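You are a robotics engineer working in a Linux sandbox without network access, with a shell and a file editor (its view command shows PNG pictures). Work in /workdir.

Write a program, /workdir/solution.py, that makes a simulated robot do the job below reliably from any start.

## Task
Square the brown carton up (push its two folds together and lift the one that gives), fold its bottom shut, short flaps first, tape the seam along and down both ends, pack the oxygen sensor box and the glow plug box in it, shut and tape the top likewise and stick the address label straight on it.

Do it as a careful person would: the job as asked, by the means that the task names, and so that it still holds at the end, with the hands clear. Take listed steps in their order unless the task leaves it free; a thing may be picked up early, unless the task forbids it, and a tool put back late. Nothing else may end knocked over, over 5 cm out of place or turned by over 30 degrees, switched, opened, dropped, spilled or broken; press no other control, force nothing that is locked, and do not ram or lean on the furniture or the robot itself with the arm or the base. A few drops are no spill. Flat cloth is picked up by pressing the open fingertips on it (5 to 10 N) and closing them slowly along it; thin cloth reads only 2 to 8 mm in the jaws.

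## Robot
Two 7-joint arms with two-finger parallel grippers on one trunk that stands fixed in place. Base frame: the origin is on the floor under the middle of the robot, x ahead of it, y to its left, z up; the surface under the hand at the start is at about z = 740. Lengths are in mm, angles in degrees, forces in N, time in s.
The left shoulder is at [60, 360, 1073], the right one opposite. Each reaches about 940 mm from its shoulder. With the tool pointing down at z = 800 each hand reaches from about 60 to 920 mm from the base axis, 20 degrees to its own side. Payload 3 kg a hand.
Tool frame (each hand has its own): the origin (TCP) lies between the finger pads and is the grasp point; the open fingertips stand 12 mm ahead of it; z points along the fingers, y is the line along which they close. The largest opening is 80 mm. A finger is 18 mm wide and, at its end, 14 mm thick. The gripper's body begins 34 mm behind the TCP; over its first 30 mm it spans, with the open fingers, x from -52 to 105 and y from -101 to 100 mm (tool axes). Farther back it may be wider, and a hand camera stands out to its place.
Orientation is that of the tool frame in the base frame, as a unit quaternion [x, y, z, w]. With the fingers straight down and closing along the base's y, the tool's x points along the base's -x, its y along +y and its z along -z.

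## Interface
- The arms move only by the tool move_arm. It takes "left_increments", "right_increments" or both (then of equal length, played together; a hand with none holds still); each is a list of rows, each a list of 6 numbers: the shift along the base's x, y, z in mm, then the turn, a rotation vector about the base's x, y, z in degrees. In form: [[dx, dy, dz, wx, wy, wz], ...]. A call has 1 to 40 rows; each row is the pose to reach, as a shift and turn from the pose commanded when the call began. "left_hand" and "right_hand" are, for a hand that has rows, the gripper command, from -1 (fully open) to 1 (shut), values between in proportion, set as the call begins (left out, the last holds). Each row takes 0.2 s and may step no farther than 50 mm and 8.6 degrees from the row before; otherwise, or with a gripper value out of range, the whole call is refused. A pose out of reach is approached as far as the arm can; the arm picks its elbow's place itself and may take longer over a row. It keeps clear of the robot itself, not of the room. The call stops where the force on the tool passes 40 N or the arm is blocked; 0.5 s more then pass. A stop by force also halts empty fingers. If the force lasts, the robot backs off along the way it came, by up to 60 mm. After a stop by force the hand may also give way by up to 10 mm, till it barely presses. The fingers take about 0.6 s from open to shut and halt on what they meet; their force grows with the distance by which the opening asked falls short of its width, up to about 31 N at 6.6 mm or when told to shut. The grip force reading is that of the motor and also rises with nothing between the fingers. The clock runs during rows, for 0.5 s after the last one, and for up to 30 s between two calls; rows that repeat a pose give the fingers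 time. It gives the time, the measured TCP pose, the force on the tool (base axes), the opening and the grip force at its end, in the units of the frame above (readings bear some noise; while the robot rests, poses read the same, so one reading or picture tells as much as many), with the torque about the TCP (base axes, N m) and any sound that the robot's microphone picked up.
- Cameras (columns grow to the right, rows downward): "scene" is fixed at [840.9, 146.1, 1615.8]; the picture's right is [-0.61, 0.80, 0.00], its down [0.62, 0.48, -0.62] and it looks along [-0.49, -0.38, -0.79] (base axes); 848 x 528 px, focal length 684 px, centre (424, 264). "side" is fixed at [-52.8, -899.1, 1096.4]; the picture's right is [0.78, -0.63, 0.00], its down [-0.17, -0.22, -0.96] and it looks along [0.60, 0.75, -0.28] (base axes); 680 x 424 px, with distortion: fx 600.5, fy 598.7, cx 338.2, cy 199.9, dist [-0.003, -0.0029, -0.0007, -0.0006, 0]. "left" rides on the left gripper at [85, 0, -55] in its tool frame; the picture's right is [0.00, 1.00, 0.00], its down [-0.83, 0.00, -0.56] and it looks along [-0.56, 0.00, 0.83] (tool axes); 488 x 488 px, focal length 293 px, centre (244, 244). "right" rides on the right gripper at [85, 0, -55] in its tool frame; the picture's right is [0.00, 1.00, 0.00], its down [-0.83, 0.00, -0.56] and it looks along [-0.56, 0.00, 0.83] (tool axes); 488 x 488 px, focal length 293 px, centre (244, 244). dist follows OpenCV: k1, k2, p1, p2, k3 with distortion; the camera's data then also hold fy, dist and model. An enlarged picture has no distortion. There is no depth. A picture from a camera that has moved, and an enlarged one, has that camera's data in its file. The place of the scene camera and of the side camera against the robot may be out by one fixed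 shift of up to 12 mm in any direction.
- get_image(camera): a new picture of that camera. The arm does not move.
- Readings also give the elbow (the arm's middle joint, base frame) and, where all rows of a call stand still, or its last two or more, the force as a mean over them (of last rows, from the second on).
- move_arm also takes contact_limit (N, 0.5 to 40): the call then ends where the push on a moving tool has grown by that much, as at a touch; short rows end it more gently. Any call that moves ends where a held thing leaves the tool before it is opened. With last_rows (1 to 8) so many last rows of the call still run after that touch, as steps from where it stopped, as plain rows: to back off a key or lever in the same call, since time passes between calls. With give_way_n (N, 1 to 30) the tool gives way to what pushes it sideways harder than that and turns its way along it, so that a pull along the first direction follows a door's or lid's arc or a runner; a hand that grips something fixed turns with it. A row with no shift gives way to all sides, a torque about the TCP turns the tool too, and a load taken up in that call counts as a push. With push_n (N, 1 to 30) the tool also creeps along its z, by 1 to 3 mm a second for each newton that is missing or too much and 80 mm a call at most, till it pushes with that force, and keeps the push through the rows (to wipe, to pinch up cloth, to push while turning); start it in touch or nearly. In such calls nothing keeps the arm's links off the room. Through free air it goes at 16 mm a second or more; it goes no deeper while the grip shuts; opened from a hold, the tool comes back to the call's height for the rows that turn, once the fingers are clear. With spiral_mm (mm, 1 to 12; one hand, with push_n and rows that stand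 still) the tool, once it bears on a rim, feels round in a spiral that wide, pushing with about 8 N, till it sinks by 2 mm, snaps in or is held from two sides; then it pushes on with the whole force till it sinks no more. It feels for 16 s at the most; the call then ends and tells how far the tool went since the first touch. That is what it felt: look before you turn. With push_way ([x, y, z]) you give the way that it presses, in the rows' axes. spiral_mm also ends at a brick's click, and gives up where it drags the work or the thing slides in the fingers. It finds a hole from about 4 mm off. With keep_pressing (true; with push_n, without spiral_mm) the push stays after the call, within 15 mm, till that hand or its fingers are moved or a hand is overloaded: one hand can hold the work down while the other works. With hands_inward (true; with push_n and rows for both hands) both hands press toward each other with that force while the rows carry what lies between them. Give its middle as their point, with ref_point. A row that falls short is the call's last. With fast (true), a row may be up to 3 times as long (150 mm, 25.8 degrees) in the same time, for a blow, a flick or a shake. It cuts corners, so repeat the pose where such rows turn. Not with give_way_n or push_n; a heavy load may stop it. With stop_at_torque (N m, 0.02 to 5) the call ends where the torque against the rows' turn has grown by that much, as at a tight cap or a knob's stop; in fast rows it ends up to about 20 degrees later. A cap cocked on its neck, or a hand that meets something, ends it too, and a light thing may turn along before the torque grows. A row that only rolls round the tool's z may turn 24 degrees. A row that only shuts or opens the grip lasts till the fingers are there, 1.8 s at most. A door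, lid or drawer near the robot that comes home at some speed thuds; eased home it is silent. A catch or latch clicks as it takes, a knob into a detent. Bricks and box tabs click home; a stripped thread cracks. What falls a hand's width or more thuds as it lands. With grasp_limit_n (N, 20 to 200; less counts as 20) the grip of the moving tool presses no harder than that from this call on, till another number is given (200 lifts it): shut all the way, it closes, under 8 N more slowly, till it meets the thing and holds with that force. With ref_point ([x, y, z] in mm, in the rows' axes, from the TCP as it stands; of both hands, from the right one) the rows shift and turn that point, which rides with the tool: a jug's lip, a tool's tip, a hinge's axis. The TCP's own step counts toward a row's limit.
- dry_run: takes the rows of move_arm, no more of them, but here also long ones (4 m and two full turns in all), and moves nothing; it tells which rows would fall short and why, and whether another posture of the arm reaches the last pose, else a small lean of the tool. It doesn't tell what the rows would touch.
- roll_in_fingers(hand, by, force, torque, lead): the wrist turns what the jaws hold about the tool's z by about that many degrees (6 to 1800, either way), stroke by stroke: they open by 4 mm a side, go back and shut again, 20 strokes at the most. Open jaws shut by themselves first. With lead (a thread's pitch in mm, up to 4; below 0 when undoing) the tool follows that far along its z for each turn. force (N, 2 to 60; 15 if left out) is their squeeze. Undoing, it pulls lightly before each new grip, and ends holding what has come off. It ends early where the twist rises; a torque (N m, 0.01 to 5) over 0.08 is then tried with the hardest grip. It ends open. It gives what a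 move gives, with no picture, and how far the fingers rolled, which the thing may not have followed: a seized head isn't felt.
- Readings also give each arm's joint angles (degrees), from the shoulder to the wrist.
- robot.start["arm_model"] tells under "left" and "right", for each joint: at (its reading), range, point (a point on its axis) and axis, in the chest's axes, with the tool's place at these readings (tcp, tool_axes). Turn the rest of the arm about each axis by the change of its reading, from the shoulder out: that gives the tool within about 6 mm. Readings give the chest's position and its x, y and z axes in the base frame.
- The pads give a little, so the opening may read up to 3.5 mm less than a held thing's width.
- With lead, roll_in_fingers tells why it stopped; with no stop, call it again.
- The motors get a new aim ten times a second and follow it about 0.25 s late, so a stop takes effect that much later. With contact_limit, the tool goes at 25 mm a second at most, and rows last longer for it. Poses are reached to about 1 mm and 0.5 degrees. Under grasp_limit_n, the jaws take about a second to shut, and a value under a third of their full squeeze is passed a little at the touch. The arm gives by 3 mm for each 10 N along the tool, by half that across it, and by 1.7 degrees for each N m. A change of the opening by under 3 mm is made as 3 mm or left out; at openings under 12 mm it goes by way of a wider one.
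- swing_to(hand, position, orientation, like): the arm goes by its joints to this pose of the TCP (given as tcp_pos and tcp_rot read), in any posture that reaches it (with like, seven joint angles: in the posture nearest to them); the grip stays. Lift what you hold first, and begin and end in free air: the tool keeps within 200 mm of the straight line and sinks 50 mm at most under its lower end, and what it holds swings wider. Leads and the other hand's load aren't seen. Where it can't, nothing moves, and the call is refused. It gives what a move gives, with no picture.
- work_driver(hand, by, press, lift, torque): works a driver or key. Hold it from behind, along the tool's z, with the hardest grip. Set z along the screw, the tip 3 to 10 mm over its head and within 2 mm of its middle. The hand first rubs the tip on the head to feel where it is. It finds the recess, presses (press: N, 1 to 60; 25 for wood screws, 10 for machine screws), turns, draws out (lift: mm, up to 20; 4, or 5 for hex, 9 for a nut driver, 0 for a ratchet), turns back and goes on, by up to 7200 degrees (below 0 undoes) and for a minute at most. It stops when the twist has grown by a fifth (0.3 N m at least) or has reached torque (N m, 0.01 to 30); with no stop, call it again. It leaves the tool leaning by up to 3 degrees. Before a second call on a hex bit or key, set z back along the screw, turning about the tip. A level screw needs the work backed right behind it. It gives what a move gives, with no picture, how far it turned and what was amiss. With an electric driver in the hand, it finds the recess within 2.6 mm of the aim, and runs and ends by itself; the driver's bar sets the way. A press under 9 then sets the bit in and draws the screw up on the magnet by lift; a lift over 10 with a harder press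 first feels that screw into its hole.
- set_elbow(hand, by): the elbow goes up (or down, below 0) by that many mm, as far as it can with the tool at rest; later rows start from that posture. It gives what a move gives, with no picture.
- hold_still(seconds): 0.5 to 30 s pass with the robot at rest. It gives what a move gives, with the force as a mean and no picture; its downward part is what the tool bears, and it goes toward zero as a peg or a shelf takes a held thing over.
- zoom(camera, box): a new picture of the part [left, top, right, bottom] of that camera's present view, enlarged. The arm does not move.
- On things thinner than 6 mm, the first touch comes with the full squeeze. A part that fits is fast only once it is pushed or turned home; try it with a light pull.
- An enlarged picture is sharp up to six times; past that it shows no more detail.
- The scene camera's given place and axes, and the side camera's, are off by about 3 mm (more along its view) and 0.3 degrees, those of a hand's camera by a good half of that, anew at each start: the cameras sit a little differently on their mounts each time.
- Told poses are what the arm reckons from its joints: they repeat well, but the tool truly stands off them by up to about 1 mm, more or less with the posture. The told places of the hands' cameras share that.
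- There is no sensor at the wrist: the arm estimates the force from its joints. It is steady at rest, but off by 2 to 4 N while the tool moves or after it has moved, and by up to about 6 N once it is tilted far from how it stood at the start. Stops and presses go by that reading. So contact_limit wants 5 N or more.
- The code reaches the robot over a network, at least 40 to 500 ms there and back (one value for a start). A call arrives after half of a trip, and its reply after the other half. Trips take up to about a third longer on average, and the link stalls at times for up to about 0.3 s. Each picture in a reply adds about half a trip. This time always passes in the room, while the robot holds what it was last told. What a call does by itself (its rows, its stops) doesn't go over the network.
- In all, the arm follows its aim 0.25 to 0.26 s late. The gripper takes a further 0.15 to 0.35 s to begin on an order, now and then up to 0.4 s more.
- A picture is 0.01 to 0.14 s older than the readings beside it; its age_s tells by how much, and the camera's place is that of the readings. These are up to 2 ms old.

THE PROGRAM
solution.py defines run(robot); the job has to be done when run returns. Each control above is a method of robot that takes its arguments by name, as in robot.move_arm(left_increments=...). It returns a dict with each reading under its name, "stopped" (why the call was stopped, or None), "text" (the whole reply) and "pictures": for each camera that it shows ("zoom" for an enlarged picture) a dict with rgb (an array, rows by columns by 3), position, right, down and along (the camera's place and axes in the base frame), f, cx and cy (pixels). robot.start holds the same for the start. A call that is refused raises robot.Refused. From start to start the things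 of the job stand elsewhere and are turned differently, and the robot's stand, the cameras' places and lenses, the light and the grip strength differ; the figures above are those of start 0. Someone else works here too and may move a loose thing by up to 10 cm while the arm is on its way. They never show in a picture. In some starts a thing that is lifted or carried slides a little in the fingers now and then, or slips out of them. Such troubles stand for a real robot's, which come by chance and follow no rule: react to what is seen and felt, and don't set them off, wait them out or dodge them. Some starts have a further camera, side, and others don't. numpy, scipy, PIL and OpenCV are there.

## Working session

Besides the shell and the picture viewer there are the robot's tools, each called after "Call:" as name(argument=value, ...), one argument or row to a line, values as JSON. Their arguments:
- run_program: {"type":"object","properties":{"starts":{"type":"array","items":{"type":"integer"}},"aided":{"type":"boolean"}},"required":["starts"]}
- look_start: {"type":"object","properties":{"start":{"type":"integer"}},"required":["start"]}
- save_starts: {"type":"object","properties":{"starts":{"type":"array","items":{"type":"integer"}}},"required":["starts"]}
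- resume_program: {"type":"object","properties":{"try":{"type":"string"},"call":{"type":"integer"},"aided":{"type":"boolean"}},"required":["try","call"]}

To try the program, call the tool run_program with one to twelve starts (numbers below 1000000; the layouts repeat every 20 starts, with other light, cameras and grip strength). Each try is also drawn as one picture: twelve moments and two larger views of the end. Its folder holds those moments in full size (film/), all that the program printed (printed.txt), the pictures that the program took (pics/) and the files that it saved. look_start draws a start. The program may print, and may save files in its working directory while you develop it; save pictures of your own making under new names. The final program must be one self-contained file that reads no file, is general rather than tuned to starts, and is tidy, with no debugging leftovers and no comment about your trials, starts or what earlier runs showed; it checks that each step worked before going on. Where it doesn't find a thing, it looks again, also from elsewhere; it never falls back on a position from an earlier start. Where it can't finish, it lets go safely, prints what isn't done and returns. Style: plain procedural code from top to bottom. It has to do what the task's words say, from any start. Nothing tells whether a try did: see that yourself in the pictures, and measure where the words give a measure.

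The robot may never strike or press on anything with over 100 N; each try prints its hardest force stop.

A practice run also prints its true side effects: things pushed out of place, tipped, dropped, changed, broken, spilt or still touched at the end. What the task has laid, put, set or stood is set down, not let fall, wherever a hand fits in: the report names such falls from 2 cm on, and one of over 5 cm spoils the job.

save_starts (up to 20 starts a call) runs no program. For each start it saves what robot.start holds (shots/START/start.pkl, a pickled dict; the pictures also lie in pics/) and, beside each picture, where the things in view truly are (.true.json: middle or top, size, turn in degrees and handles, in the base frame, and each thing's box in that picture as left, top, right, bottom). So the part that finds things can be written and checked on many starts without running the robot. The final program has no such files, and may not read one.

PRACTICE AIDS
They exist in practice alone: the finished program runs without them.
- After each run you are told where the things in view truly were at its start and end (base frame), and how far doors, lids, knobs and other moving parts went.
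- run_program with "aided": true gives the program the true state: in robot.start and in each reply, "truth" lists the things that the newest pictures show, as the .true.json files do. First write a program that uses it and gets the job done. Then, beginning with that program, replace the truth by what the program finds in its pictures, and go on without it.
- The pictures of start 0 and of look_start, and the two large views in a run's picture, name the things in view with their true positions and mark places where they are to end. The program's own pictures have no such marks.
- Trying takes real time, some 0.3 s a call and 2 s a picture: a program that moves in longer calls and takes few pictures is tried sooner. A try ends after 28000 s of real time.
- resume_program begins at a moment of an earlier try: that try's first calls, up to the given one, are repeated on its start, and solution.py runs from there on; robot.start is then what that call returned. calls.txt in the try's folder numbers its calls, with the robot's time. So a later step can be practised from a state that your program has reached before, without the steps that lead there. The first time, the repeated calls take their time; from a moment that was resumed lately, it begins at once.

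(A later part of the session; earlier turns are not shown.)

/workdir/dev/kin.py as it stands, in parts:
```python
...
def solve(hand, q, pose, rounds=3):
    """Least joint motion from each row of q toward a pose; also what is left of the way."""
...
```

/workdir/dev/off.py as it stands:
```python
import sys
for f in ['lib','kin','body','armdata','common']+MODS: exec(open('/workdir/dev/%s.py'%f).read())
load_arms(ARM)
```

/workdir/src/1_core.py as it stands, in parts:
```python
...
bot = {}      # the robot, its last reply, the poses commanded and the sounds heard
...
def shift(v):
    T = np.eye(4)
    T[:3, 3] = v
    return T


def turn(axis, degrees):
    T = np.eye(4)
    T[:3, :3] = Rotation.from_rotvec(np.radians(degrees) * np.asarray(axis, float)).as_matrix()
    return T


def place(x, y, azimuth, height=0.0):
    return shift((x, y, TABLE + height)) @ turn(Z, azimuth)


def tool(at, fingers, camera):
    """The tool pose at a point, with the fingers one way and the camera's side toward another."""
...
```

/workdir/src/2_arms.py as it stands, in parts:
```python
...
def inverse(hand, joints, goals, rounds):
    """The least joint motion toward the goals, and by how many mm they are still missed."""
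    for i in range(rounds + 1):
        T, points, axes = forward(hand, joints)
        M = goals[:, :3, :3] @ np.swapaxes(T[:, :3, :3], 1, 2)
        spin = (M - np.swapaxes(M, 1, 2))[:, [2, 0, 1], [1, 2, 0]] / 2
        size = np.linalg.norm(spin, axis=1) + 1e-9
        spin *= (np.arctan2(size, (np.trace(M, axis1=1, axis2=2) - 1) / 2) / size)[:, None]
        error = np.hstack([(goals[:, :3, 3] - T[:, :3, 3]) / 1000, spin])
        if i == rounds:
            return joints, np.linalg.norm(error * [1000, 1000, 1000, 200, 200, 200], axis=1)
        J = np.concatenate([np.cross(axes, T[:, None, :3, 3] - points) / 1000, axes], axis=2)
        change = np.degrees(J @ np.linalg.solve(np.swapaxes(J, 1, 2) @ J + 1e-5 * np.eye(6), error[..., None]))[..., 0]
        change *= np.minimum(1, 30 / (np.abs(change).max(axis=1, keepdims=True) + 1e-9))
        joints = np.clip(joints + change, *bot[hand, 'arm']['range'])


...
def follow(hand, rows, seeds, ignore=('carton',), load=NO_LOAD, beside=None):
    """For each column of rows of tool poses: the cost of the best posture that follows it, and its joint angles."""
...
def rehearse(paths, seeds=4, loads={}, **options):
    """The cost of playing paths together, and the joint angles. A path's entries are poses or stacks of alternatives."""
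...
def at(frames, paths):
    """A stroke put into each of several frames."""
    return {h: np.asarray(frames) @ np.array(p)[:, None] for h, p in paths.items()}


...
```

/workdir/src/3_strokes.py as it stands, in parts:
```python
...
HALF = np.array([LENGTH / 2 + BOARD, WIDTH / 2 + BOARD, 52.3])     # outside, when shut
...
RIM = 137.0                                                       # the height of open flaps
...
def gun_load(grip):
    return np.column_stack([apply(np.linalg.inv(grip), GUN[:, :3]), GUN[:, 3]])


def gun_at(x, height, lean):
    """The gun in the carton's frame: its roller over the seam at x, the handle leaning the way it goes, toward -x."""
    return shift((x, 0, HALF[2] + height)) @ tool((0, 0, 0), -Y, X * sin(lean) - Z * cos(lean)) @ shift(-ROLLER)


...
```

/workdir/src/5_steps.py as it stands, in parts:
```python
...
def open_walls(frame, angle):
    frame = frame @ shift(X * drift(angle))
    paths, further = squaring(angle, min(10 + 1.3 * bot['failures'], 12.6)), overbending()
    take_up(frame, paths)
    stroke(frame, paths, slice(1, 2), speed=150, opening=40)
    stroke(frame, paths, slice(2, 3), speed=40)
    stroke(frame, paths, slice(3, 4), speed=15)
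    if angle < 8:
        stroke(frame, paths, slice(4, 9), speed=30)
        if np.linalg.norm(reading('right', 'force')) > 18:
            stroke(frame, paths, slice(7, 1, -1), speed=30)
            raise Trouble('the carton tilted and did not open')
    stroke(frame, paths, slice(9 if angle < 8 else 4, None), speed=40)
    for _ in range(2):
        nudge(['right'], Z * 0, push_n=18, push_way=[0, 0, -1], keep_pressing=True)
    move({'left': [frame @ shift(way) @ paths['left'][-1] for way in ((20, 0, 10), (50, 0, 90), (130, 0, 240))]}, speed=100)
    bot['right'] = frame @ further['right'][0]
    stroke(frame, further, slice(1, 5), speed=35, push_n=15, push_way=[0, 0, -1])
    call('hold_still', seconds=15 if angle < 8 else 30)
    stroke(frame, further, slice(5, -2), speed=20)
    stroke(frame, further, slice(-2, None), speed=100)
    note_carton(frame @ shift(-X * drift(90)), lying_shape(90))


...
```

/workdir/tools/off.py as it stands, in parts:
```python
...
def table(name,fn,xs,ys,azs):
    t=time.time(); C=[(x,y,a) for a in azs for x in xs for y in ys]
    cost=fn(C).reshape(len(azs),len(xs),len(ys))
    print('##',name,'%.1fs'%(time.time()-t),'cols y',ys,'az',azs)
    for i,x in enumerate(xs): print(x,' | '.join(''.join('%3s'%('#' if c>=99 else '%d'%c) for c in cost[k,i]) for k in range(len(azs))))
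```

```bash
cd /workdir; cat src/4_vision.py; cat tools/off.py; cat out/o22.py; cat tools/layouts.py; python3 tools/layouts.py
```

```text
# ------------------------------------------------------------------ seeing
# A shape is a list of convex pieces, each given by its corners. A thing is found by moving its shape
# until the outline covers the pixels of its colour.
BOXES = {'oxygen sensor box': ((130.0, 50.0, 40.0), 'blue'), 'glow plug box': ((110.0, 45.0, 35.0), 'orange')}
FEEDER_HALF = np.array([59.0, 60.0, FEEDER_HEIGHT / 2])
LABEL_OFFSET = -26.0                  # from the middle of the feeder to that of the label
LEAFLET_HALF = np.array([96.5, 210.0, 132.5])
FINE = 2                              # masks are finer than pictures by this much


def project(view, points):
    d = points - view['position']
    depth = np.maximum(d @ view['along'], 20)
    return np.stack([view['cx'] + view['f'] * (d @ view['right']) / depth, view['cy'] + view['f'] * (d @ view['down']) / depth], -1)


def sight(view, pixels):
    return view['along'] + ((pixels[..., :1] - view['cx']) * view['right'] + (pixels[..., 1:] - view['cy']) * view['down']) / view['f']


def on_plane(view, pixels, z):
    rays = sight(view, pixels)
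    return view['position'] + rays * (z - view['position'][2]) / np.minimum(rays[..., 2:], -0.05)


def outline(view, shape, pose):
    mask = np.zeros(view['seen'].shape, np.uint8)
    for piece in shape:
        pixels = (project(view, apply(pose, piece)) * FINE - 0.5) * 16
        cv2.fillConvexPoly(mask, cv2.convexHull(pixels.clip(-2e5, 2e5).round().astype(np.int32)), 1, cv2.LINE_8, 4)
    return mask


def unhidden(view, pixels):
    """Where a hand's picture shows neither its own open fingers nor the other arm."""
    column, row = pixels[..., 0] - view['cx'], pixels[..., 1] - view['cy']
    middles, radii = arm_now(other(view['hand']))
    middles = middles - view['position']
    rays = sight(view, pixels[4::8, 4::8])
    ahead = np.maximum(rays @ middles.T / np.linalg.norm(rays, axis=2, keepdims=True), 0)
    hidden = ((middles ** 2).sum(axis=1) - ahead ** 2 < (radii + 10) ** 2).any(axis=2)
    return ((row < 64) | (np.abs(column) < 92) & (row < 215)) & (cv2.resize(hidden.astype(np.uint8), row.shape) == 0)


def balanced(view, rgb):
    """The picture's colours as shares of the bare table's, which evens out colour cast and shade."""
    x, y = view['ground'][..., 0], view['ground'][..., 1]
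    near, depth = (world['edge'][0] + 20, 420) if world.get('edge') else (450, 170)
    over = view['seen'] & (x > near) & (x < near + depth) & (y > -750) & (y < 250)
    tint = np.log(rgb / rgb[..., 1:2])
    if (view['hand'], 'cast') not in bot:
        sample = tint[over]
        blue = sample[:, 2] - sample[:, 0]
        bot[view['hand'], 'cast'] = np.median(sample[np.abs(blue - np.percentile(blue, 70)) < 0.05], axis=0)
    cast = bot[view['hand'], 'cast']
    bare = over & (np.abs(tint - cast).max(axis=2) < 0.07)
    green = rgb[..., 1]
    shade = usual = np.percentile(green[bare], 60) if bare.sum() > 2000 else 170.0
    for _ in range(3):
        weight = (bare & (green > 0.72 * shade) & (green < 1.15 * shade)).astype(np.float32)
        shade = (cv2.blur(weight * green, (241, 241)) + 0.01 * usual) / (cv2.blur(weight, (241, 241)) + 0.01)
    return (rgb / np.exp(cast) / shade[..., None]).astype(np.float32)


def photo(hand):
    """A picture of a hand's camera, with masks of its colours."""
    view = dict(call('get_image', camera=hand)['pictures'][hand], hand=hand)
    rgb = cv2.resize(cv2.GaussianBlur(view['rgb'].astype(np.float32), (0, 0), 0.7), None, fx=FINE, fy=FINE) + 1
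    pixels = (np.dstack(np.mgrid[:len(rgb), :len(rgb)][::-1]) + 0.5) / FINE
    view.update(seen=unhidden(view, pixels), ground=on_plane(view, pixels, TABLE))
    hue, strength, light = cv2.split(cv2.cvtColor(balanced(view, rgb), cv2.COLOR_RGB2HSV))
    hue = (hue + 180) % 360 - 180
    view.update(hue=hue, strength=strength, light=light, colours={
        'table': (strength < 0.12) & (light > 0.68),
        'brown': (hue > 24) & (hue < 50) & (strength > 0.22) & (light > 0.12),
        'orange': (hue > 7) & (hue < 26.5) & (strength > 0.18) & (light > 0.7),
        'red': (hue > -15) & (hue < 9) & (strength > 0.33) & (light > 0.25),
        'blue': (hue > -155) & (hue < -105) & (strength > 0.14) & (light > 0.4),
        'dark': (strength < 0.3) & (light < 0.7),
        'cream': (hue > 10) & (hue < 70) & (strength > 0.045) & (strength < 0.22) & (light > 0.8)})
    return view


def votes(view, table=-1.0, rest=0.0, **colours):
    """How much each pixel speaks for a thing: so much for each colour named, for the bare table and for the rest."""
    weight = np.where(view['colours']['table'], table, rest)
    for colour, value in colours.items():
        weight[view['colours'][colour]] = value
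    return cv2.GaussianBlur((weight * view['seen']).astype(np.float32), (0, 0), 1.5)


def fit(views, weights, shape_of, guesses, steps=(), inverted=()):
    """The best (x, y, azimuth, further figures of the shape) near the guesses, and the share of its outline that agrees.

    Inverted are pieces of the shape that must not have its colour."""
    def total(masks):
        return sum(cv2.mean(w, m)[0] * cv2.countNonZero(m) for w, m in zip(weights, masks))

    def cover(figures):
        pose, shape = place(*figures[:3]), shape_of(*figures[3:])
        masks = [outline(view, shape, pose) for view in views]
        return total(masks) - (2 * total([outline(view, inverted, pose) for view in views]) if inverted else 0), masks

    def climb(figures, scale):
        simplex = np.vstack([figures, figures + np.diag([16, 16, 8, *steps]) * scale])
        result = minimize(lambda f: -cover(f)[0], figures, method='Nelder-Mead',
                          options=dict(initial_simplex=simplex, xatol=abs(scale), fatol=np.inf, maxfev=100 * len(figures)))
        return result.fun, result.x
    starts = sorted(np.array(guesses, float), key=lambda g: -cover(g)[0])[:3]
    figures = min((climb(g, 2) for g in starts), key=lambda c: c[0])[1]
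    for scale in (-1, 0.4, -0.15):
        figures = climb(figures, scale)[1]
    score, masks = cover(figures)
    area = sum(np.count_nonzero(m[v['seen']]) for v, m in zip(views, masks))
    spill = [w[(cv2.dilate(m, np.ones((25, 25))) > cv2.dilate(m, np.ones((7, 7)))) & v['seen']] for v, w, m in zip(views, weights, masks)]
    return figures, score / max(area, 1500) - max(0, np.mean(np.r_[np.concatenate(spill), -1] > 0.5) - 0.1)


def over_table(points):
    depth = points[..., 0] - world['edge'][0] - world['edge'][1] * points[..., 1]
    return (depth > 0) & (depth < 650) & (points[..., 1] > -950) & (points[..., 1] < 450)


def blobs(view, colour, z, least):
    """The place at a height, and the hull in the picture, of each patch of a colour on the table that covers so many mm2."""
    mask = cv2.morphologyEx((view['colours'][colour] & view['seen']).astype(np.uint8), cv2.MORPH_CLOSE, np.ones((9, 9)))
    for contour in cv2.findContours(mask, cv2.RETR_EXTERNAL, cv2.CHAIN_APPROX_NONE)[0]:
        point = on_plane(view, contour[:, 0].mean(axis=0) / FINE, TABLE + z)
        area = cv2.contourArea(contour) * ((point - view['position']) @ view['along'] / view['f'] / FINE) ** 2
        if area > least and over_table(point):
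            yield point, cv2.convexHull(contour)


def patches(views, colour, z, least):
    return [point for view in views for point, hull in blobs(view, colour, z, least)]


def block(pose, low, high):
    return pose @ shift((np.array(low) + high) / 2), (np.array(high) - low) / 2


def lying_shape(angle):
    folds = [(LENGTH / 2 - a - b * cos(angle), BOARD + b * sin(angle)) for a in (0, LENGTH) for b in (0, WIDTH)]
    return [np.array([(x + BOARD * sin(angle) * dx, y, z + dz) for x, z in folds for y in (-RIM, RIM) for dx in (-1, 1) for dz in (-BOARD, BOARD)])]


def standing_shape(height, angles, skew=0.0):
    """The carton with the middle of its walls at a height; the upper flaps (+x, -x, +y, -y) are folded in by the angles."""
    shape = [corners(-HALF, HALF * (1, 1, -1))] if height < RIM else []
    for outward, hinge, angle in zip((X, -X, Y, -Y), (SHORT_HINGE, SHORT_HINGE, LONG_HINGE, LONG_HINGE), angles):
        across = np.cross(Z, outward)
        ends = np.outer([-1, 1], across * (HALF @ np.abs(across)))
        top = outward * (HALF @ np.abs(outward)) + Z * hinge[2]
        tip = top + (Z * cos(angle) - outward * sin(angle)) * FLAP
        shape += [np.vstack([ends + top, ends + top * (1, 1, 0) - Z * height]), np.vstack([ends * 0.97 + top, ends * 0.97 + tip])]
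    return [piece @ np.array([X, (sin(skew), cos(skew), 0), Z]) + Z * height for piece in shape]


def on_end_shape():
    return [apply(on_end(np.eye(4)), corners(-OPEN, HALF))]


def gun_shape(face):
    ring = np.array([(cos(a), sin(a), 0) for a in range(0, 360, 15)]) * ROLL_RADIUS + ROLL
    pieces = [corners((-153.5, -27, -15), (-24, -6, 15)), np.vstack([ring + Z * 24, ring - Z * 24])]
    return [piece * (1, face, face) + Z * GUN_HALF_HEIGHT for piece in pieces]


def find_gun(views):
    """The tape gun, on either of its sides."""
    weights = [votes(v, brown=0.3, orange=0.3, red=1) for v in views]
    results = []
    for face in (1, -1):
        guesses = [(*(p - apply(turn(Z, a), np.array([[x, y * face, 0]]))[0])[:2], a) for p in patches(views, 'red', 45, 1200)
                   for a in range(0, 360, 15) for x, y in ((-90, -16.5), ROLL[:2])]
        if guesses:
            results.append((*fit(views, weights, lambda: gun_shape(face), guesses), face))
    if not results or max(r[1] for r in results) < 0.45:
        return None
    figures, _, face = max(results, key=lambda r: r[1])
    pose = place(*figures, GUN_HALF_HEIGHT) @ turn(X, 90 - 90 * face)
    world['blocks']['tape gun'] = [block(pose, (-154, -27, -29), (-18, -6, 16)), block(pose, (-18, -45, -29), (90, 63, 29)),
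                                   block(pose, (90, -63, -29), (154, -10, 29))]
    return pose


def find_box(views, name):
    size, colour = BOXES[name]
    low, high = np.multiply(size, (-0.5, -0.5, 0)), np.multiply(size, (0.5, 0.5, 1))
    guesses = [(p[0], p[1], a) for p in patches(views, colour, size[2], 400) for a in range(0, 180, 20)]
    if not guesses:
        return None
    for view in views:
        hulls = [hull for point, hull in blobs(view, colour, size[2], 300)]
        view['colours']['box'] = sum(cv2.fillConvexPoly(np.zeros(view['seen'].shape, np.uint8), hull, 1) for hull in hulls) > np.zeros_like(view['seen'])
    weights = [votes(v, rest=-0.5, box=1, red=-1) for v in views]
    figures, quality = fit(views, weights, lambda: [corners(low, high)], guesses)
    if quality < 0.5:
        return None
    world['blocks'][name] = [block(place(*figures), low, high)]
    return place(*figures)


def label_shape():
    return [corners((-LABEL_LENGTH / 2, -LABEL_WIDTH / 2, 0), (LABEL_LENGTH / 2, LABEL_WIDTH / 2, 0))]


def find_feeder(views):
    """The dark feeder round its pale label, with x pointing away from the end where the label sticks out."""
    low, high = FEEDER_HALF * (-1, -1, 0), FEEDER_HALF * (1, 1, 2)
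    label = label_shape()[0] + (LABEL_OFFSET, 0, FEEDER_HEIGHT)
    guesses = [(p[0] + x, p[1] + y, a) for p in patches(views, 'dark', 45, 4000)
               for x, y, a in itertools.product((-25, 0, 25), (-25, 0, 25), range(0, 360, 30))]
    if not guesses:
        return None
    weights = [votes(v, rest=-1, dark=1) for v in views]
    figures, quality = fit(views, weights, lambda: [corners(low, high), label], guesses, inverted=[label])
    if quality < 0.5:
        return None
    pose = place(*figures)
    world['blocks']['feeder'] = [block(pose, low, high), block(pose, label.min(axis=0) - Z * 5, label.max(axis=0))]
    return pose


def find_leaflet(views):
    """The leaflet leans away from the robot."""
    x, y, z = LEAFLET_HALF
    shape = [np.array([(-x, -y, 0), (-x, y, 0), (x, -y, 2 * z), (x, y, 2 * z)])]
    weights = [votes(v, rest=-0.3, brown=0, cream=1) for v in views]
    figures, quality = fit(views, weights, lambda: shape, list(itertools.product(range(650, 1101, 75), range(-600, 101, 100), [0])))
    if quality < 0.25:
        return None
    pose = place(*figures)
    lean = pose @ shift(Z * z) @ turn(Y, np.degrees(np.arctan2(x, z)))
    world['blocks']['leaflet'] = [block(lean, (0, -y, -np.hypot(x, z)), (40, y, np.hypot(x, z)))]
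    return pose


def find_edge(views):
    """The near edge of the table as (x at y = 0, slope): the line with light beyond it and dark before it."""
    points = np.concatenate([v['ground'][v['seen']][::7] for v in views])
    light = np.concatenate([((v['light'] > 0.62) | v['colours']['brown'])[v['seen']][::7] for v in views])
    near = (points[:, 1] > -650) & (points[:, 1] < 200)
    lines = []
    for slope in np.linspace(-0.3, 0.3, 25):
        x = points[near, 0] - slope * points[near, 1]
        bright, count = (np.convolve(np.histogram(x, np.arange(100, 650, 4), weights=w)[0], np.ones(8), 'valid') for w in (light[near] * 1.0, None))
        share = (bright + 5) / (count + 10)
        step = share[8:] - share[:-8]
        lines.append((step.max(), 132 + 4 * step.argmax(), slope))
    contrast, x, slope = max(lines)
    return (x, slope) if contrast > 0.35 else None


def camera_pose(target, side, slant, distance):
    """The tool pose whose camera looks down at the target from one side, with the fingers out of the way."""
    out = np.array([cos(side), sin(side), 0])
    T = tool((0, 0, 0), -Z * cos(slant - 19) - out * sin(slant - 19), out)
    return shift(target + (Z * cos(slant) + out * sin(slant)) * distance - T[:3, :3] @ (85, 0, -55)) @ T


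def look(target, distance, hands=HANDS, again=0, slants=(20, 30)):
    """Pictures of a place; each look again comes from other sides."""
    sides = {'left': (60, 100, 140, 180), 'right': (-20, -60, -100, -140)}
    options = list(itertools.product(*[[(side + 20 * again, slant + 5 * again) for side in sides[h] for slant in slants] for h in hands]))
    def lay_out(option):
        return {h: [camera_pose(np.array(target), *way, distance + 40 * again)] for h, way in zip(hands, option)}
    take_up(np.eye(4), lay_out(easiest(options, lay_out, ignore=())), ignore=())
    if min(reading(h, 'opening') for h in hands) < 75:
        jaws(hands, 80)
    return [photo(h) for h in hands]


def survey():
    """Find the table's edge and the things that stand on it; gives the pictures."""
    finders = {'tape gun': find_gun, 'feeder': find_feeder, 'leaflet': find_leaflet}
    finders.update({name: lambda views, name=name: find_box(views, name) for name in BOXES if name not in world['packed']})
    for again in range(3):
        views = []
        for x, back in ((400, 16), (540, 8)):
            fingers = -Z * cos(back) - X * sin(back)
            take_up(np.eye(4), {h: [tool((x - 40 * again, -220 + (240 + 60 * again) * SIDE[h], 1220), fingers, -X)] for h in HANDS})
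            views += [photo(h) for h in HANDS]
        world['edge'] = world.get('edge') or find_edge(views)
        for name in list(finders) if world['edge'] else ():
            pose = finders[name](views)
            if pose is not None:
                world[name] = pose
                del finders[name]
        if not finders:
            return views
    missing = [name for name in finders if name not in world]
    if missing:
        raise Trouble('could not find: ' + ', '.join(missing))
    return views


def fit_carton(views, shape_of, guesses, steps):
    weights = [votes(v, rest=-0.5, brown=1) for v in views]
    for view, weight in zip(views, weights):
        for name in ('tape gun', 'feeder', *BOXES):
            for T, half in world['blocks'].get(name, ()):
                weight[outline(view, [corners(-half, half)], T) > 0] *= 0.3
        if world['packed']:
            weight[view['colours']['blue'] | view['colours']['orange']] = 0
    return fit(views, weights, shape_of, guesses, steps)


def find_carton(shape_of, figures=(), steps=(), slants=(30, 42)):
    """Look for the carton where it should be, then all about; gives its frame on the table and the figures of its shape."""
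    last, (middle, half) = world['carton'], world['blocks']['carton'][0]
    for again in range(3):
        views = look(middle[:3, 3], min(3 * np.linalg.norm(half), 600), again=again, slants=slants) if again < 2 else survey()
        guesses = [(*last[:2, 3], azimuth(last), *figures)]
        guesses += [(*p[:2], azimuth(last) + a, *figures) for p in patches(views, 'brown', half[2], 15000) for a in (-60, -30, 0, 30, 60, 90)]
        found, quality = fit_carton(views, shape_of, guesses, steps)
        if quality > 0.8:
            frame = place(*found[:2], (found[2] - azimuth(last) + 90) % 180 - 90 + azimuth(last))
            note_carton(frame, shape_of(*found[3:]))
            return frame, found[3:]
    raise Trouble('the carton does not look as it should')


def note_carton(frame, shape):
    world['carton'] = frame
    world['blocks']['carton'] = [block(frame, np.vstack(shape).min(axis=0), np.vstack(shape).max(axis=0))]
import glob,pickle,time,sys
for f in sorted(glob.glob('/workdir/src/[0-9]*.py')): exec(compile(open(f).read(),f,'exec'))
np.set_printoptions(precision=1,suppress=True,linewidth=200)
st=pickle.load(open('/workdir/shots/0/start.pkl','rb')); load_arms(st); bot['reply']=dict(st); world['blocks']={}
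for h in HANDS: bot[h,'load']=NO_LOAD; bot[h,'busy']=False; bot['reply'][h+'_joint angles']=REST
def table(name,fn,xs,ys,azs):
    t=time.time(); C=[(x,y,a) for a in azs for x in xs for y in ys]
    cost=fn(C).reshape(len(azs),len(xs),len(ys))
    print('##',name,'%.1fs'%(time.time()-t),'cols y',ys,'az',azs)
    for i,x in enumerate(xs): print(x,' | '.join(''.join('%3s'%('#' if c>=99 else '%d'%c) for c in cost[k,i]) for k in range(len(azs))))
exec(open('/workdir/tools/off.py').read())
xs,ys=(440,500,560,620,680),(-330,-260,-190,-120)
azs=(-105,-90,-75,-60,-45,-30)
def T(name,paths,H,**k): table(name+' H%d'%H,lambda C:rehearse(at([place(*c,H) for c in C],paths),**k)[0],xs,ys,azs)
flip=lambda p:{h:[turn(Z,180)@x for x in p[h]] for h in p}
T('long',long_flap_folding(),RIM)
T('pinch+spread',carrying(np.eye(4),np.eye(4),1,-80,True),RIM)
T('short',flip(short_flap_folding(1)),RIM)
T('short-',flip(short_flap_folding(-1)),HALF[2])
T('standup',flip(standing_up(np.eye(4),np.eye(4))),0)
import json,glob,numpy as np,cv2
def layout(n):
    t={}
    for f in sorted(glob.glob('/workdir/shots/%d/pics/*.true.json'%n)):
        d=json.load(open(f))
        for x in (d if isinstance(d,list) else d.get('things',d)): t[x['name']]=x
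    return t
if __name__=='__main__':
    ims=[]
    for n in range(20):
        t=layout(n); im=np.full((400,480,3),255,np.uint8); s=0.33
        P=lambda x,y:(int(200-y*s),int(390-x*s))
        def rect(c,a,b,yaw,col):
            u=np.array([np.cos(np.radians(yaw)),np.sin(np.radians(yaw))]); v=np.array([-u[1],u[0]])
            pts=[P(*(np.array(c[:2])+u*i*a/2+v*j*b/2)) for i,j in((1,1),(1,-1),(-1,-1),(-1,1))]
            cv2.polylines(im,[np.array(pts)],True,col,2)
        for x in range(0,1200,100): cv2.line(im,P(x,700),P(x,-900),(230,230,230))
        for y in range(-900,700,100): cv2.line(im,P(0,y),P(1200,y),(230,230,230) if y else (150,150,150))
        for y in (360,-360): cv2.circle(im,P(60,y),int(80*s),(0,0,0),1)
        row=[n]
        for k,col in (('oxygen sensor box',(255,0,0)),('glow plug box',(0,128,255)),('label feeder',(50,50,50)),('red tape gun',(0,0,255)),('leaflet',(0,160,0))):
            if k in t: rect(t[k]['centre'],t[k]['size'][0],t[k]['size'][1],t[k]['yaw'],col); row.append((k[:3],[int(v) for v in t[k]['centre'][:2]],int(t[k]['yaw'])))
        c=t.get('brown carton')
        if c:
            y=np.radians(c['yaw']); m=np.array(c['centre'][:2])+85*np.array([np.cos(y),np.sin(y)]); rect(m,410,272,c['yaw'],(30,90,150)); row.append(('car',[int(v) for v in m],int(c['yaw'])))
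        print(*row)
        cv2.putText(im,str(n),(5,20),0,0.7,(0,0,0),2); cv2.rectangle(im,(0,0),(479,399),(0,0,0)); ims.append(im)
    cv2.imwrite('/workdir/out/layouts.png',np.vstack([np.hstack(ims[i:i+4]) for i in range(0,20,4)]))
0 ('oxy', [353, -21], 133) ('glo', [326, 179], -155) ('lab', [511, 40], -90) ('red', [384, -636], 10) ('lea', [769, -300], -90) ('car', [370, -300], -90)
1 ('oxy', [401, 19], 117) ('glo', [454, 201], 45) ('lab', [613, 49], -65) ('car', [445, -310], -86)
2 ('oxy', [352, -4], 86) ('glo', [427, 153], -64) ('lab', [568, -49], -74) ('car', [383, -302], -80)
3 ('oxy', [421, 2], 171) ('glo', [388, 141], 60) ('lab', [611, 90], -90) ('red', [484, -586], 10)
4 ('oxy', [310, 40], -2) ('glo', [283, 150], -118) ('lab', [511, 90], -90) ('red', [384, -586], 10) ('lea', [769, -250], -90) ('car', [370, -250], -90)
5 ('oxy', [285, 34], 179) ('glo', [319, 108], -166) ('lab', [511, 40], -90) ('lea', [769, -300], -90) ('car', [436, -266], -97)
6 ('oxy', [438, 59], 5) ('glo', [372, 191], -42) ('lab', [527, 213], -104) ('red', [463, -541], 14) ('car', [419, -246], -76)
7 ('oxy', [257, 59], 92) ('glo', [378, 84], 116) ('lab', [511, -10], -90) ('car', [370, -350], -90)
8 ('oxy', [307, 109], -113) ('glo', [407, 259], 89) ('lab', [513, 202], -87) ('lea', [725, -158], -93) ('car', [463, -244], -98)
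9 ('oxy', [407, 32], 18) ('glo', [496, 181], 22) ('lab', [676, 27], -98) ('red', [506, -531], 11)
10 ('oxy', [509, 26], -41) ('glo', [555, 184], -22) ('lab', [722, -32], -112)
11 ('oxy', [412, 158], -156) ('glo', [393, 301], -35) ('lab', [613, 185], -69) ('lea', [860, -107], -93) ('car', [551, -160], -74)
12 ('oxy', [313, -8], -40) ('glo', [445, 140], -141) ('lab', [573, -26], -73)
13 ('oxy', [311, 43], -88) ('glo', [403, 194], 64) ('lab', [541, 161], -99) ('car', [375, -264], -91)
14 ('oxy', [654, 48], -149) ('glo', [631, 187], -78) ('red', [743, -581], 12) ('car', [636, -290], -78)
15 ('oxy', [447, 225], -96) ('glo', [320, 209], 68) ('lab', [607, 130], -62) ('lea', [779, -188], -93) ('car', [422, -206], -112)
16 ('oxy', [357, 129], -177) ('glo', [296, 239], 77) ('lab', [511, 140], -90) ('red', [384, -536], 10) ('lea', [769, -200], -90) ('car', [428, -186], -85)
17 ('oxy', [486, 51], 7) ('glo', [563, 215], -93) ('lab', [721, 110], -75) ('car', [560, -225], -64)
18 ('oxy', [374, 71], -9) ('glo', [391, 190], -175) ('lab', [596, 75], -101) ('lea', [830, -202], -87) ('car', [447, -216], -70)
19 ('oxy', [317, -47], 95) ('glo', [367, 128], -38) ('lab', [547, 11], -66) ('lea', [797, -480], -86)
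```

View /workdir/start0/pics/000_scene.png

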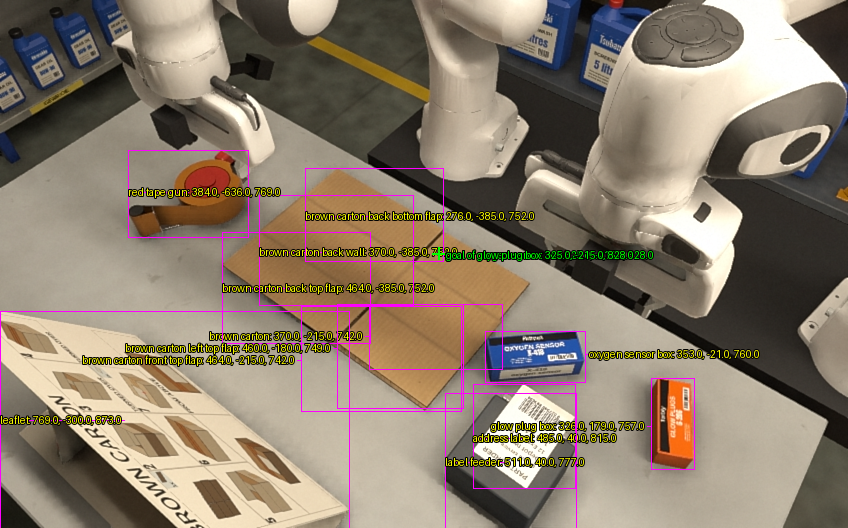

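```bash
cd /workdir
cat > out/o23.py <<'E'
exec(open('/workdir/tools/off.py').read())
xs,ys=(440,480,520,560,600,640),(-320,-260,-200,-140)
azs=(-90,-75,-60,-45,-30,-15,0,15,30,45)
def T(name,paths,H,**k): table(name+' H%d'%H,lambda C:rehearse(at([place(*c,H) for c in C],paths),**k)[0],xs,ys,azs)
def grip_of(b,u,cam): return shift((u,-16.5,3))@turn(Y,-b)@tool((0,0,0),-Z,X*cam)
for b,u,cam in ((27,-38,1),(27,-60,-1)):
  g=grip_of(b,u,cam)
  for l0,l1 in ((-30,65),):
    keys=[(160,60,l0),(150,-55,l0),(134,-55,l0),(134,10,l0),(110,10,-10),(-118,10,0),(-134,10,l1),(-134,-55,l1),(-175,-60,l1)]
    for H in (RIM,HALF[2]):
        T('b%d cam%d lean %d %d'%(b,cam,l0,l1),{'right':[gun_at(*k)@g for k in keys]},H,loads={'right':gun_load(g)},seeds=8)
E
time python3 out/o23.py; ls runs/064_start5/pics | tail -8
```

```text
## b27 cam1 lean -30 65 H137 0.5s cols y (-320, -260, -200, -140) az (-90, -75, -60, -45, -30, -15, 0, 15, 30, 45)
440   #  #  #  # |  48  #  # 68 |  13  3 26  9 |   #  #  2  1 |   #  #  #  3 |   #  #  #  # |   #  #  #  # |  48  #  #  # |   3 28  #  # |   2 50  #  #
480   #  #  #  # |   6 11  7 12 |   2  1  7  # |   #  9  5 43 |   #  #  #  # |   #  #  #  # |   #  #  #  # |   #  #  #  # |   #  #  #  # |   #  #  #  #
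520   5  7  #  # |   5 62  #  # |  19 40 46  # |   #  #  #  # |   #  #  #  # |   #  #  #  # |   #  #  #  # |   #  #  #  # |   #  #  #  # |   #  #  #  #
560   #  #  #  # |  86  #  #  # |   #  4  #  # |   #  #  #  # |   #  #  #  # |   #  #  #  # |   #  #  #  # |   #  #  #  # |   #  #  #  # |   #  #  #  #
600   #  #  #  # |   #  #  #  # |   #  #  #  # |   #  #  #  # |   #  #  #  # |   #  #  #  # |   #  #  #  # |   #  #  #  # |   #  #  #  # |   #  #  #  #
640   #  # 13  # |  84  #  5  # |   # 29  2  # |   #  #  # 61 |   #  #  #  # |   #  #  #  # |   #  #  #  # |   #  #  #  # |   #  #  #  # |   #  #  #  #
## b27 cam1 lean -30 65 H52 0.4s cols y (-320, -260, -200, -140) az (-90, -75, -60, -45, -30, -15, 0, 15, 30, 45)
440   #  #  #  # |   #  #  #  # |   #  #  #  # |   #  #  #  # |   #  #  #  # |   #  #  #  # |   #  #  #  # |   #  #  #  # |   #  #  #  # |   #  #  #  #
480   #  #  #  # |   #  #  #  # |   #  #  #  # |   #  #  #  # |   #  #  #  # |   #  #  #  # |   #  #  #  # |   #  #  #  # |   #  #  #  # |   #  #  #  #
520   #  #  #  # |   #  #  #  # |   #  #  #  # |   #  #  #  # |   #  #  #  # |   #  #  #  # |   #  #  #  # |   #  #  #  # |   #  #  #  # |   #  #  #  #
560   #  #  #  # |   #  #  #  # |   #  #  #  # |   #  #  #  # |   #  #  #  # |   #  #  #  # |   #  #  #  # |   #  #  #  # |   #  #  #  # |   #  #  #  #
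600   #  #  #  # |   #  #  #  # |   #  #  #  # |   #  #  #  # |   #  #  #  # |   #  #  #  # |   #  #  #  # |   #  #  #  # |   #  #  #  # |   #  #  #  #
640   #  #  #  # |   #  #  #  # |   #  #  #  # |   #  #  #  # |   #  #  #  # |   #  #  #  # |   #  #  #  # |   #  #  #  # |   #  #  #  # |   #  #  #  #
## b27 cam-1 lean -30 65 H137 0.5s cols y (-320, -260, -200, -140) az (-90, -75, -60, -45, -30, -15, 0, 15, 30, 45)
440   # 73  #  # |   #  # 58 49 |   #  # 43  6 |   #  #  2  4 |   #  #  #  2 |   #  #  #  # |   #  #  #  # |  45  #  #  # |   1 28  #  # |  61  #  #  #
480   9 10 14  # |  12  7  4 18 |   2  3  7  3 |   #  4  1  1 |   #  #  #  1 |   #  #  #  # |   #  #  #  # |   #  #  #  # |   #  #  #  # |   #  #  #  #
520   3  3 51  # |   7  3  3  7 |   1  1  6 12 |   #  1  1  1 |   #  # 54 37 |   #  #  #  # |   #  #  #  # |   #  #  #  # |   #  #  #  # |   #  #  #  #
560   5  7 90  # |   5 12 46 61 |   1  1  1 28 |   # 30  8  7 |   #  #  #  # |   #  #  #  # |   #  #  #  # |   #  #  #  # |   #  #  #  # |   #  #  #  #
600  48 66 97  # |   2 91  #  # |  41  7 55 84 |   #  #  #  # |   #  #  #  # |   #  #  #  # |   #  #  #  # |   #  #  #  # |   #  #  #  # |   #  #  #  #
640  23 61 87  # |  97  #  2  # |   #  #  #  1 |   # 84  #  # |   #  #  #  # |   #  #  #  # |   #  #  #  # |   #  #  #  # |   #  #  #  # |   #  #  #  #
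## b27 cam-1 lean -30 65 H52 0.4s cols y (-320, -260, -200, -140) az (-90, -75, -60, -45, -30, -15, 0, 15, 30, 45)
440  83  #  # 25 |   #  # 87  # |   #  7 42  # |   #  # 11  5 |   #  #  #  # |   #  #  #  # |   #  #  #  # |  39  #  #  # |   0  2 45  # |   0 21  #  #
480  82  #  #  # |  10  #  #  # |  14  4 33  # |   #  # 88 69 |   #  #  #  # |   #  #  #  # |   #  #  #  # |   #  #  #  # |   #  #  #  # |   #  #  #  #
520   #  #  #  # |   #  #  #  # |   # 68  #  # |   #  #  #  # |   #  #  #  # |   #  #  #  # |   #  #  #  # |   #  #  #  # |   #  #  #  # |   #  #  #  #
560   #  #  #  # |   #  #  #  # |   #  #  #  # |   #  #  #  # |   #  #  #  # |   #  #  #  # |   #  #  #  # |   #  #  #  # |   #  #  #  # |   #  #  #  #
600   #  #  #  # |   #  #  #  # |   #  #  #  # |   #  #  #  # |   #  #  #  # |   #  #  #  # |   #  #  #  # |   #  #  #  # |   #  #  #  # |   #  #  #  #
640   #  #  #  # |   #  #  #  # |   #  #  #  # |   #  #  #  # |   #  #  #  # |   #  #  #  # |   #  #  #  # |   #  #  #  # |   #  #  #  # |   #  #  #  #
168_left.json
168_left.png
169_right.json
169_right.png
174_right.json
174_right.png
176_right.json
176_right.png
real	0m2.385s
user	0m2.358s
sys	0m0.109s
```

```bash
cd /workdir; cat > out/o24.py <<'E'
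exec(open('/workdir/tools/off.py').read())
print(bot['right','arm']['range'])
def grip_of(b,u,cam): return shift((u,-16.5,3))@turn(Y,-b)@tool((0,0,0),-Z,X*cam)
keys=[(150,-55,-50),(150,-55,-30),(150,-55,-10),(134,10,-10),(0,10,0),(-118,10,0),(-134,10,65),(-150,-55,50),(-150,-55,65),(-150,-55,78)]
print(keys)
for c in ((520,-230,-45),(620,-220,-45),(620,-220,-60),(620,-220,-30),(620,-220,-80)):
 for H in (RIM,HALF[2]):
  out=[]
  for b,u,cam in ((10,-35,1),(27,-38,1),(10,-45,-1),(27,-60,-1)):
    g=grip_of(b,u,cam)
    P=np.array([place(*c,H)@gun_at(*k)@g for k in keys])
    cost,tr=follow('right',P[None],40,load=gun_load(g))
    out.append(''.join('%3s'%('#' if v>=99 else '%d'%v) for v in cost))
  print(c,int(H),' | '.join(out))
E
time python3 out/o24.py; python3 - <<'E'
import cv2
a=cv2.imread('/workdir/runs/064_start5/pics/174_right.png');b=cv2.imread('/workdir/runs/064_start5/pics/176_right.png')
import numpy as np
cv2.imwrite('/workdir/out/t.png',np.hstack([a,b]))
E
```

```text
[[-164.  -99. -164.    6. -164.  -33. -209.]
 [ 164.   99.  164.  174.  164.  179.  119.]]
[(150, -55, -50), (150, -55, -30), (150, -55, -10), (134, 10, -10), (0, 10, 0), (-118, 10, 0), (-134, 10, 65), (-150, -55, 50), (-150, -55, 65), (-150, -55, 78)]
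(520, -230, -45) 137   0  0  0  0  0  0  2  7  3  2 |   0  0  0  0  0  0  0  0  0  0 |   0  0  0  0  0  0  1  2  2  2 |   0  0  0  0  0  0  0  0  0  0
(520, -230, -45) 52   0  0  0  0  0  0  5  #  2  0 |   0  0  0  0  0  0  0  1  0  0 |   0  0  0  0  0  0  3  4  2  0 |   0  0  0  0  0  0  0  0  0  0
(620, -220, -45) 137   0  0  0  0  0  0  #  # 12  4 |   0  0  0  0  0  0  0  0  0  0 |   0  0  0  0  0  0 49  #  6  2 |   4  0  0  0  0  0  0  0  0  0
(620, -220, -45) 52   0  0  0  0  0  0  #  #  8  0 |   0  0  0  0  0  0  0  1  0  0 |   0  0  0  0  0  0 86  #  4  0 |   0  0  0  0  0  0  0  0  0  0
(620, -220, -60) 137   0  0  0  0  0  0  0  1  0  0 |   0  0  0  0  0  0  0  0  0  0 |   0  0  0  0  0  1  0  0  0  0 |   0  0  0  0  0  0  0  0  0  0
(620, -220, -60) 52   0  0  0  0  0 13  0  0  0  0 |   0  0  0  0  0  0  0  0  0  0 |   0  0  0  0  0 27  0  0  0  0 |   0  0  0  0  0  0  0  0  0  0
(620, -220, -30) 137   0  0  0  0  0  0  6  5 20  # |   #  0  0  0  0  0  8  #  9  7 |   3  0  0  0  0  0  8  2 48  # |   #  0  0  0  0  0  2  4  3  5
(620, -220, -30) 52   0  0  0  0  0  0  7 60  #  9 |   #  0  0  0  0  0  #  # 38  1 |   2  0  0  0  0  0  7  4  6  2 |   #  0  0  0  0  0  7  #  4  2
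(620, -220, -80) 137   0  0  0  0 10  0  0  0  0  0 |   0  0  0  0  0  0  0  0  0  0 |   0  0  0  0  #  0  0  0  0  0 |   0  0  0  0  0  0  0  0  0  0
(620, -220, -80) 52   0  0  0  0  #  1  0  0  0  0 |   0  0  0  0 10  9  0  0  0  0 |   0  0  0  0  #  1  0  0  0  0 |   0  0  0  0  1  0  0  0  0  0
real	0m1.412s
user	0m1.530s
sys	0m0.060s
```

View /workdir/out/t.png

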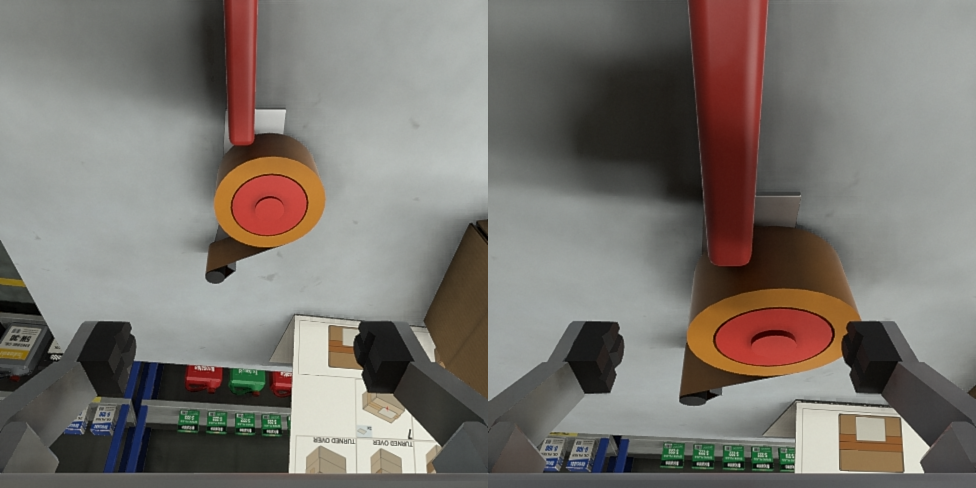

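```bash
cd /workdir; python3 - <<'E'
s=open('src/2_arms.py').read()
old=s[s.index("        change = np.degrees(J @ np.linalg.solve"):s.index("        change *= np.minimum(1, 30")]
new='''        for _ in range(2):
            change = np.degrees(J @ np.linalg.solve(np.swapaxes(J, 1, 2) @ J + 1e-5 * np.eye(6), error[..., None]))[..., 0]
            J = J * ~((joints <= low) & (change < 0) | (joints >= high) & (change > 0))[..., None]
'''
s=s.replace(old,new).replace("        joints = np.clip(joints + change, *bot[hand, 'arm']['range'])","        joints = np.clip(joints + change, low, high)")
s=s.replace('''still missed."""
''','''still missed."""
    low, high = bot[hand, 'arm']['range']
''')
open('src/2_arms.py','w').write(s)
E
cat > out/o23.py <<'E'
exec(open('/workdir/tools/off.py').read())
xs,ys=(440,480,520,560,600,640),(-320,-260,-200,-140)
azs=(-120,-105,-90,-75,-60,-45,-30,30,45)
def T(name,paths,H,**k): table(name+' H%d'%H,lambda C:rehearse(at([place(*c,H) for c in C],paths),**k)[0],xs,ys,azs)
def grip_of(b,u,cam): return shift((u,-16.5,3))@turn(Y,-b)@tool((0,0,0),-Z,X*cam)
for b,u,cam in ((27,-38,1),(27,-60,-1),(36,-60,-1)):
  g=grip_of(b,u,cam)
  for l0,l1 in ((-30,65),):
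    keys=[(160,60,l0),(150,-55,l0),(134,-55,l0),(134,10,l0),(110,10,-10),(-118,10,0),(-134,10,l1),(-134,-55,l1),(-175,-60,l1)]
    for H in (RIM,HALF[2]):
        T('b%d cam%d lean %d %d'%(b,cam,l0,l1),{'right':[gun_at(*k)@g for k in keys]},H,loads={'right':gun_load(g)},seeds=40)
E
time python3 out/o23.py
```

```text
## b27 cam1 lean -30 65 H137 3.6s cols y (-320, -260, -200, -140) az (-120, -105, -90, -75, -60, -45, -30, 30, 45)
440   #  #  #  # |  31 43  #  # |   8 10 10 42 |  11 11  8 27 |  11  3 11  9 |   # 60  2  1 |   #  # 42  3 |   3 26  #  # |   2 11  #  #
480  37  #  #  # |  10 40 30  # |   7 10 10 10 |   5 11  7 12 |   2  1  7 11 |  46  8  1  1 |   #  # 33  2 |   #  #  #  # |   #  #  #  #
520  12  #  #  # |  11 10  4 13 |   5  7  #  # |   2 11  8 14 |   1  1  1 12 |  34  3  1  1 |   #  # 28 11 |   #  #  #  # |   #  #  #  #
560   8 19  #  # |   #  # 10 11 |  11 23  #  # |   1  9 11 10 |   1  1  1 10 |  21 11  8  3 |   #  #  # 28 |   #  #  #  # |   #  #  #  #
600  10  9  #  # |   #  # 10  # |  17 22  #  # |   1  8  9 11 |   8  3  1  6 |   # 11 11 11 |   #  #  #  # |   #  #  #  # |   #  #  #  #
640   #  #  #  # |   #  #  #  # |  12 10 12  # |   1  6  2  # |  11 11  2 11 |   # 92 11 12 |   #  #  #  # |   #  #  #  # |   #  #  #  #
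## b27 cam1 lean -30 65 H52 3.2s cols y (-320, -260, -200, -140) az (-120, -105, -90, -75, -60, -45, -30, 30, 45)
440   #  #  #  # |   #  #  #  # |  24 39 23  # |  11 32  #  # |  39 11 10 11 |   #  # 16  2 |   #  #  # 22 |   4 10 65  # |   1  1 30  #
480   #  #  #  # |   #  #  #  # |  13  # 16  # |   5 11  #  # |  16  5 11  8 |   # 32 11 11 |   #  #  # 30 |   #  #  #  # |   #  #  #  #
520   #  #  #  # |  11  #  #  # |   #  #  #  # |   5 11  #  # |  11 11 11 10 |   # 19 11 11 |   #  #  #  # |   #  #  #  # |   #  #  #  #
560   #  #  #  # |   # 11  #  # |   #  #  #  # |  11 10  #  # |  11 11 11 10 |   #  #  # 12 |   #  #  #  # |   #  #  #  # |   #  #  #  #
600   #  #  #  # |   # 11  #  # |   #  #  #  # |  11 10  #  # |   # 11 11 70 |   #  #  #  # |   #  #  #  # |   #  #  #  # |   #  #  #  #
640   #  #  #  # |   # 11 11  # |   #  #  #  # |   # 10 13  # |   # 53  # 11 |   #  #  #  # |   #  #  #  # |   #  #  #  # |   #  #  #  #
## b27 cam-1 lean -30 65 H137 3.9s cols y (-320, -260, -200, -140) az (-120, -105, -90, -75, -60, -45, -30, 30, 45)
440   #  #  #  # |  11  #  #  # |   4  6 32  1 |  16  2 11 49 |  26 11  5  3 |   # 44  1  1 |   #  #  #  2 |   0 28  #  # |  61  #  #  #
480   #  #  #  # |  20  0 31 26 |   8 10 12  0 |   5  1  4 18 |   1  1  3  3 |  95  4  1  1 |   #  # 23  1 |   #  #  #  # |   #  #  #  #
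520   4 29  #  # |   1  0  0  3 |   3  3  6  0 |   2  2  3  7 |   1  1  2  4 |  25  1  1  1 |   #  # 22 11 |   #  #  #  # |   #  #  #  #
560   0  4  #  # |   0  0  0 21 |   5  7 10  8 |   1 12 11 10 |   1  1  1  5 |  17 11  8  7 |   #  # 20 11 |   #  #  #  # |   #  #  #  #
600   0  #  #  # |   8  6  5  # |  11  1 10 10 |   2 26 11 11 |  11  7  2 11 |  12 11 11 10 |   #  #  # 37 |   #  #  #  # |   #  #  #  #
640   #  #  #  # |  10 10 13  # |  11 11 10 10 |  13 11  2  1 |  11  6  3  1 |   # 11 11 13 |   #  #  #  # |   #  #  #  # |   #  #  #  #
## b27 cam-1 lean -30 65 H52 3.1s cols y (-320, -260, -200, -140) az (-120, -105, -90, -75, -60, -45, -30, 30, 45)
440   #  #  #  # |  19 27  #  # |  11 12 14 21 |  35  5  4 14 |  26  6 11  2 |   # 48 11  5 |   #  #  # 20 |   0  2 45  # |   0  0  #  #
480  54  #  #  # |  11 20 28  # |   1 11 11 11 |  10  4  1  5 |  13  4 11  3 |   # 29 11 11 |   #  #  # 14 |   #  #  #  # |   #  #  #  #
520  27  #  #  # |  11 11  #  # |   1  5 11 13 |  11  3  1  7 |  11 11 11  5 |  72 15 11 11 |   #  #  #  # |   #  #  #  # |   #  #  #  #
560   #  #  #  # |  11 31  #  # |   2  8 11  # |  11  4  2  7 |  11 11 11 10 |   #  # 11 11 |   #  #  #  # |   #  #  #  # |   #  #  #  #
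600   #  #  #  # |  42  #  #  # |   5 11  #  # |  13  7  5 14 |  13 11 63  # |   #  #  # 13 |   #  #  #  # |   #  #  #  # |   #  #  #  #
640   #  #  #  # |   #  #  #  # |   5 10  #  # |  14 10  6 10 |   # 40  # 43 |   #  #  #  # |   #  #  #  # |   #  #  #  # |   #  #  #  #
## b36 cam-1 lean -30 65 H137 3.5s cols y (-320, -260, -200, -140) az (-120, -105, -90, -75, -60, -45, -30, 30, 45)
440   #  #  #  # |  28  #  #  # |   4  6 17 19 |   4  1 17 73 |   #  8  1  2 |   #  # 12  3 |   #  #  #  6 |   #  #  #  # |   #  #  #  #
480   #  #  #  # |   4 21 42  # |   0  0  1  0 |   1  0  3 25 |  12  3  0  4 |   #  7  9  2 |   #  #  8  1 |   #  #  #  # |   #  #  #  #
520  26  #  #  # |   0  0  3  # |   0  0  1  2 |   0  0  0  2 |   6  1  0  2 |   5  1  1  1 |   # 69  2  1 |   #  #  #  # |   #  #  #  #
560  90  #  #  # |   1  3  0  # |   0  0  2  5 |   0  0  0  0 |   1  0  0  0 |   1  1  1  1 |   # 44  6  8 |   #  #  #  # |   #  #  #  #
600  54  #  #  # |   3  6  #  # |   0  0  6  8 |   0  0  5 12 |   2  0  0  1 |  10  6  2  1 |   #  #  # 11 |   #  #  #  # |   #  #  #  #
640   #  #  #  # |   8 12  #  # |   8 14 14  7 |   2  3 14  4 |   1  1 47  3 |   # 10  4  3 |   #  #  #  # |   #  #  #  # |   #  #  #  #
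## b36 cam-1 lean -30 65 H52 3.2s cols y (-320, -260, -200, -140) az (-120, -105, -90, -75, -60, -45, -30, 30, 45)
440   #  #  #  # |  34 15 55  # |  16 11 10 10 |  37 15  3 22 |  14 34  9  1 |   # 60  7 12 |   #  # 38  3 |   0  6  #  # |   0 93  #  #
480  27  #  #  # |   8 10 13 52 |   5 10  2  4 |   7  1  9 12 |   4 14  4  1 |  41  8  1  6 |   #  # 26 11 |   #  #  #  # |   #  #  #  #
520   9 34  #  # |   4  1  2  # |  11 10 11  1 |   3  2 11 11 |   1  5  6  2 |  26 11  9  9 |   #  # 20 11 |   #  #  #  # |   #  #  #  #
560   3  #  #  # |  11  5 10  # |   9  8 11 11 |   3  3 11  7 |  11  9  #  # |  15 11 11 12 |   # 42 13 11 |   #  #  #  # |   #  #  #  #
600   #  #  #  # |  11 10  #  # |   9  9  7 11 |  34 67  1 10 |  11 13 66 26 |  11 11 11 16 |   #  #  # 28 |   #  #  #  # |   #  #  #  #
640   #  #  #  # |  11 11  #  # |  10 10 10  # |   6  #  # 10 |  11 11  #  # |   # 13 11  # |   #  #  #  # |   #  #  #  # |   #  #  #  #
real	0m21.039s
user	0m19.787s
sys	0m1.424s
```

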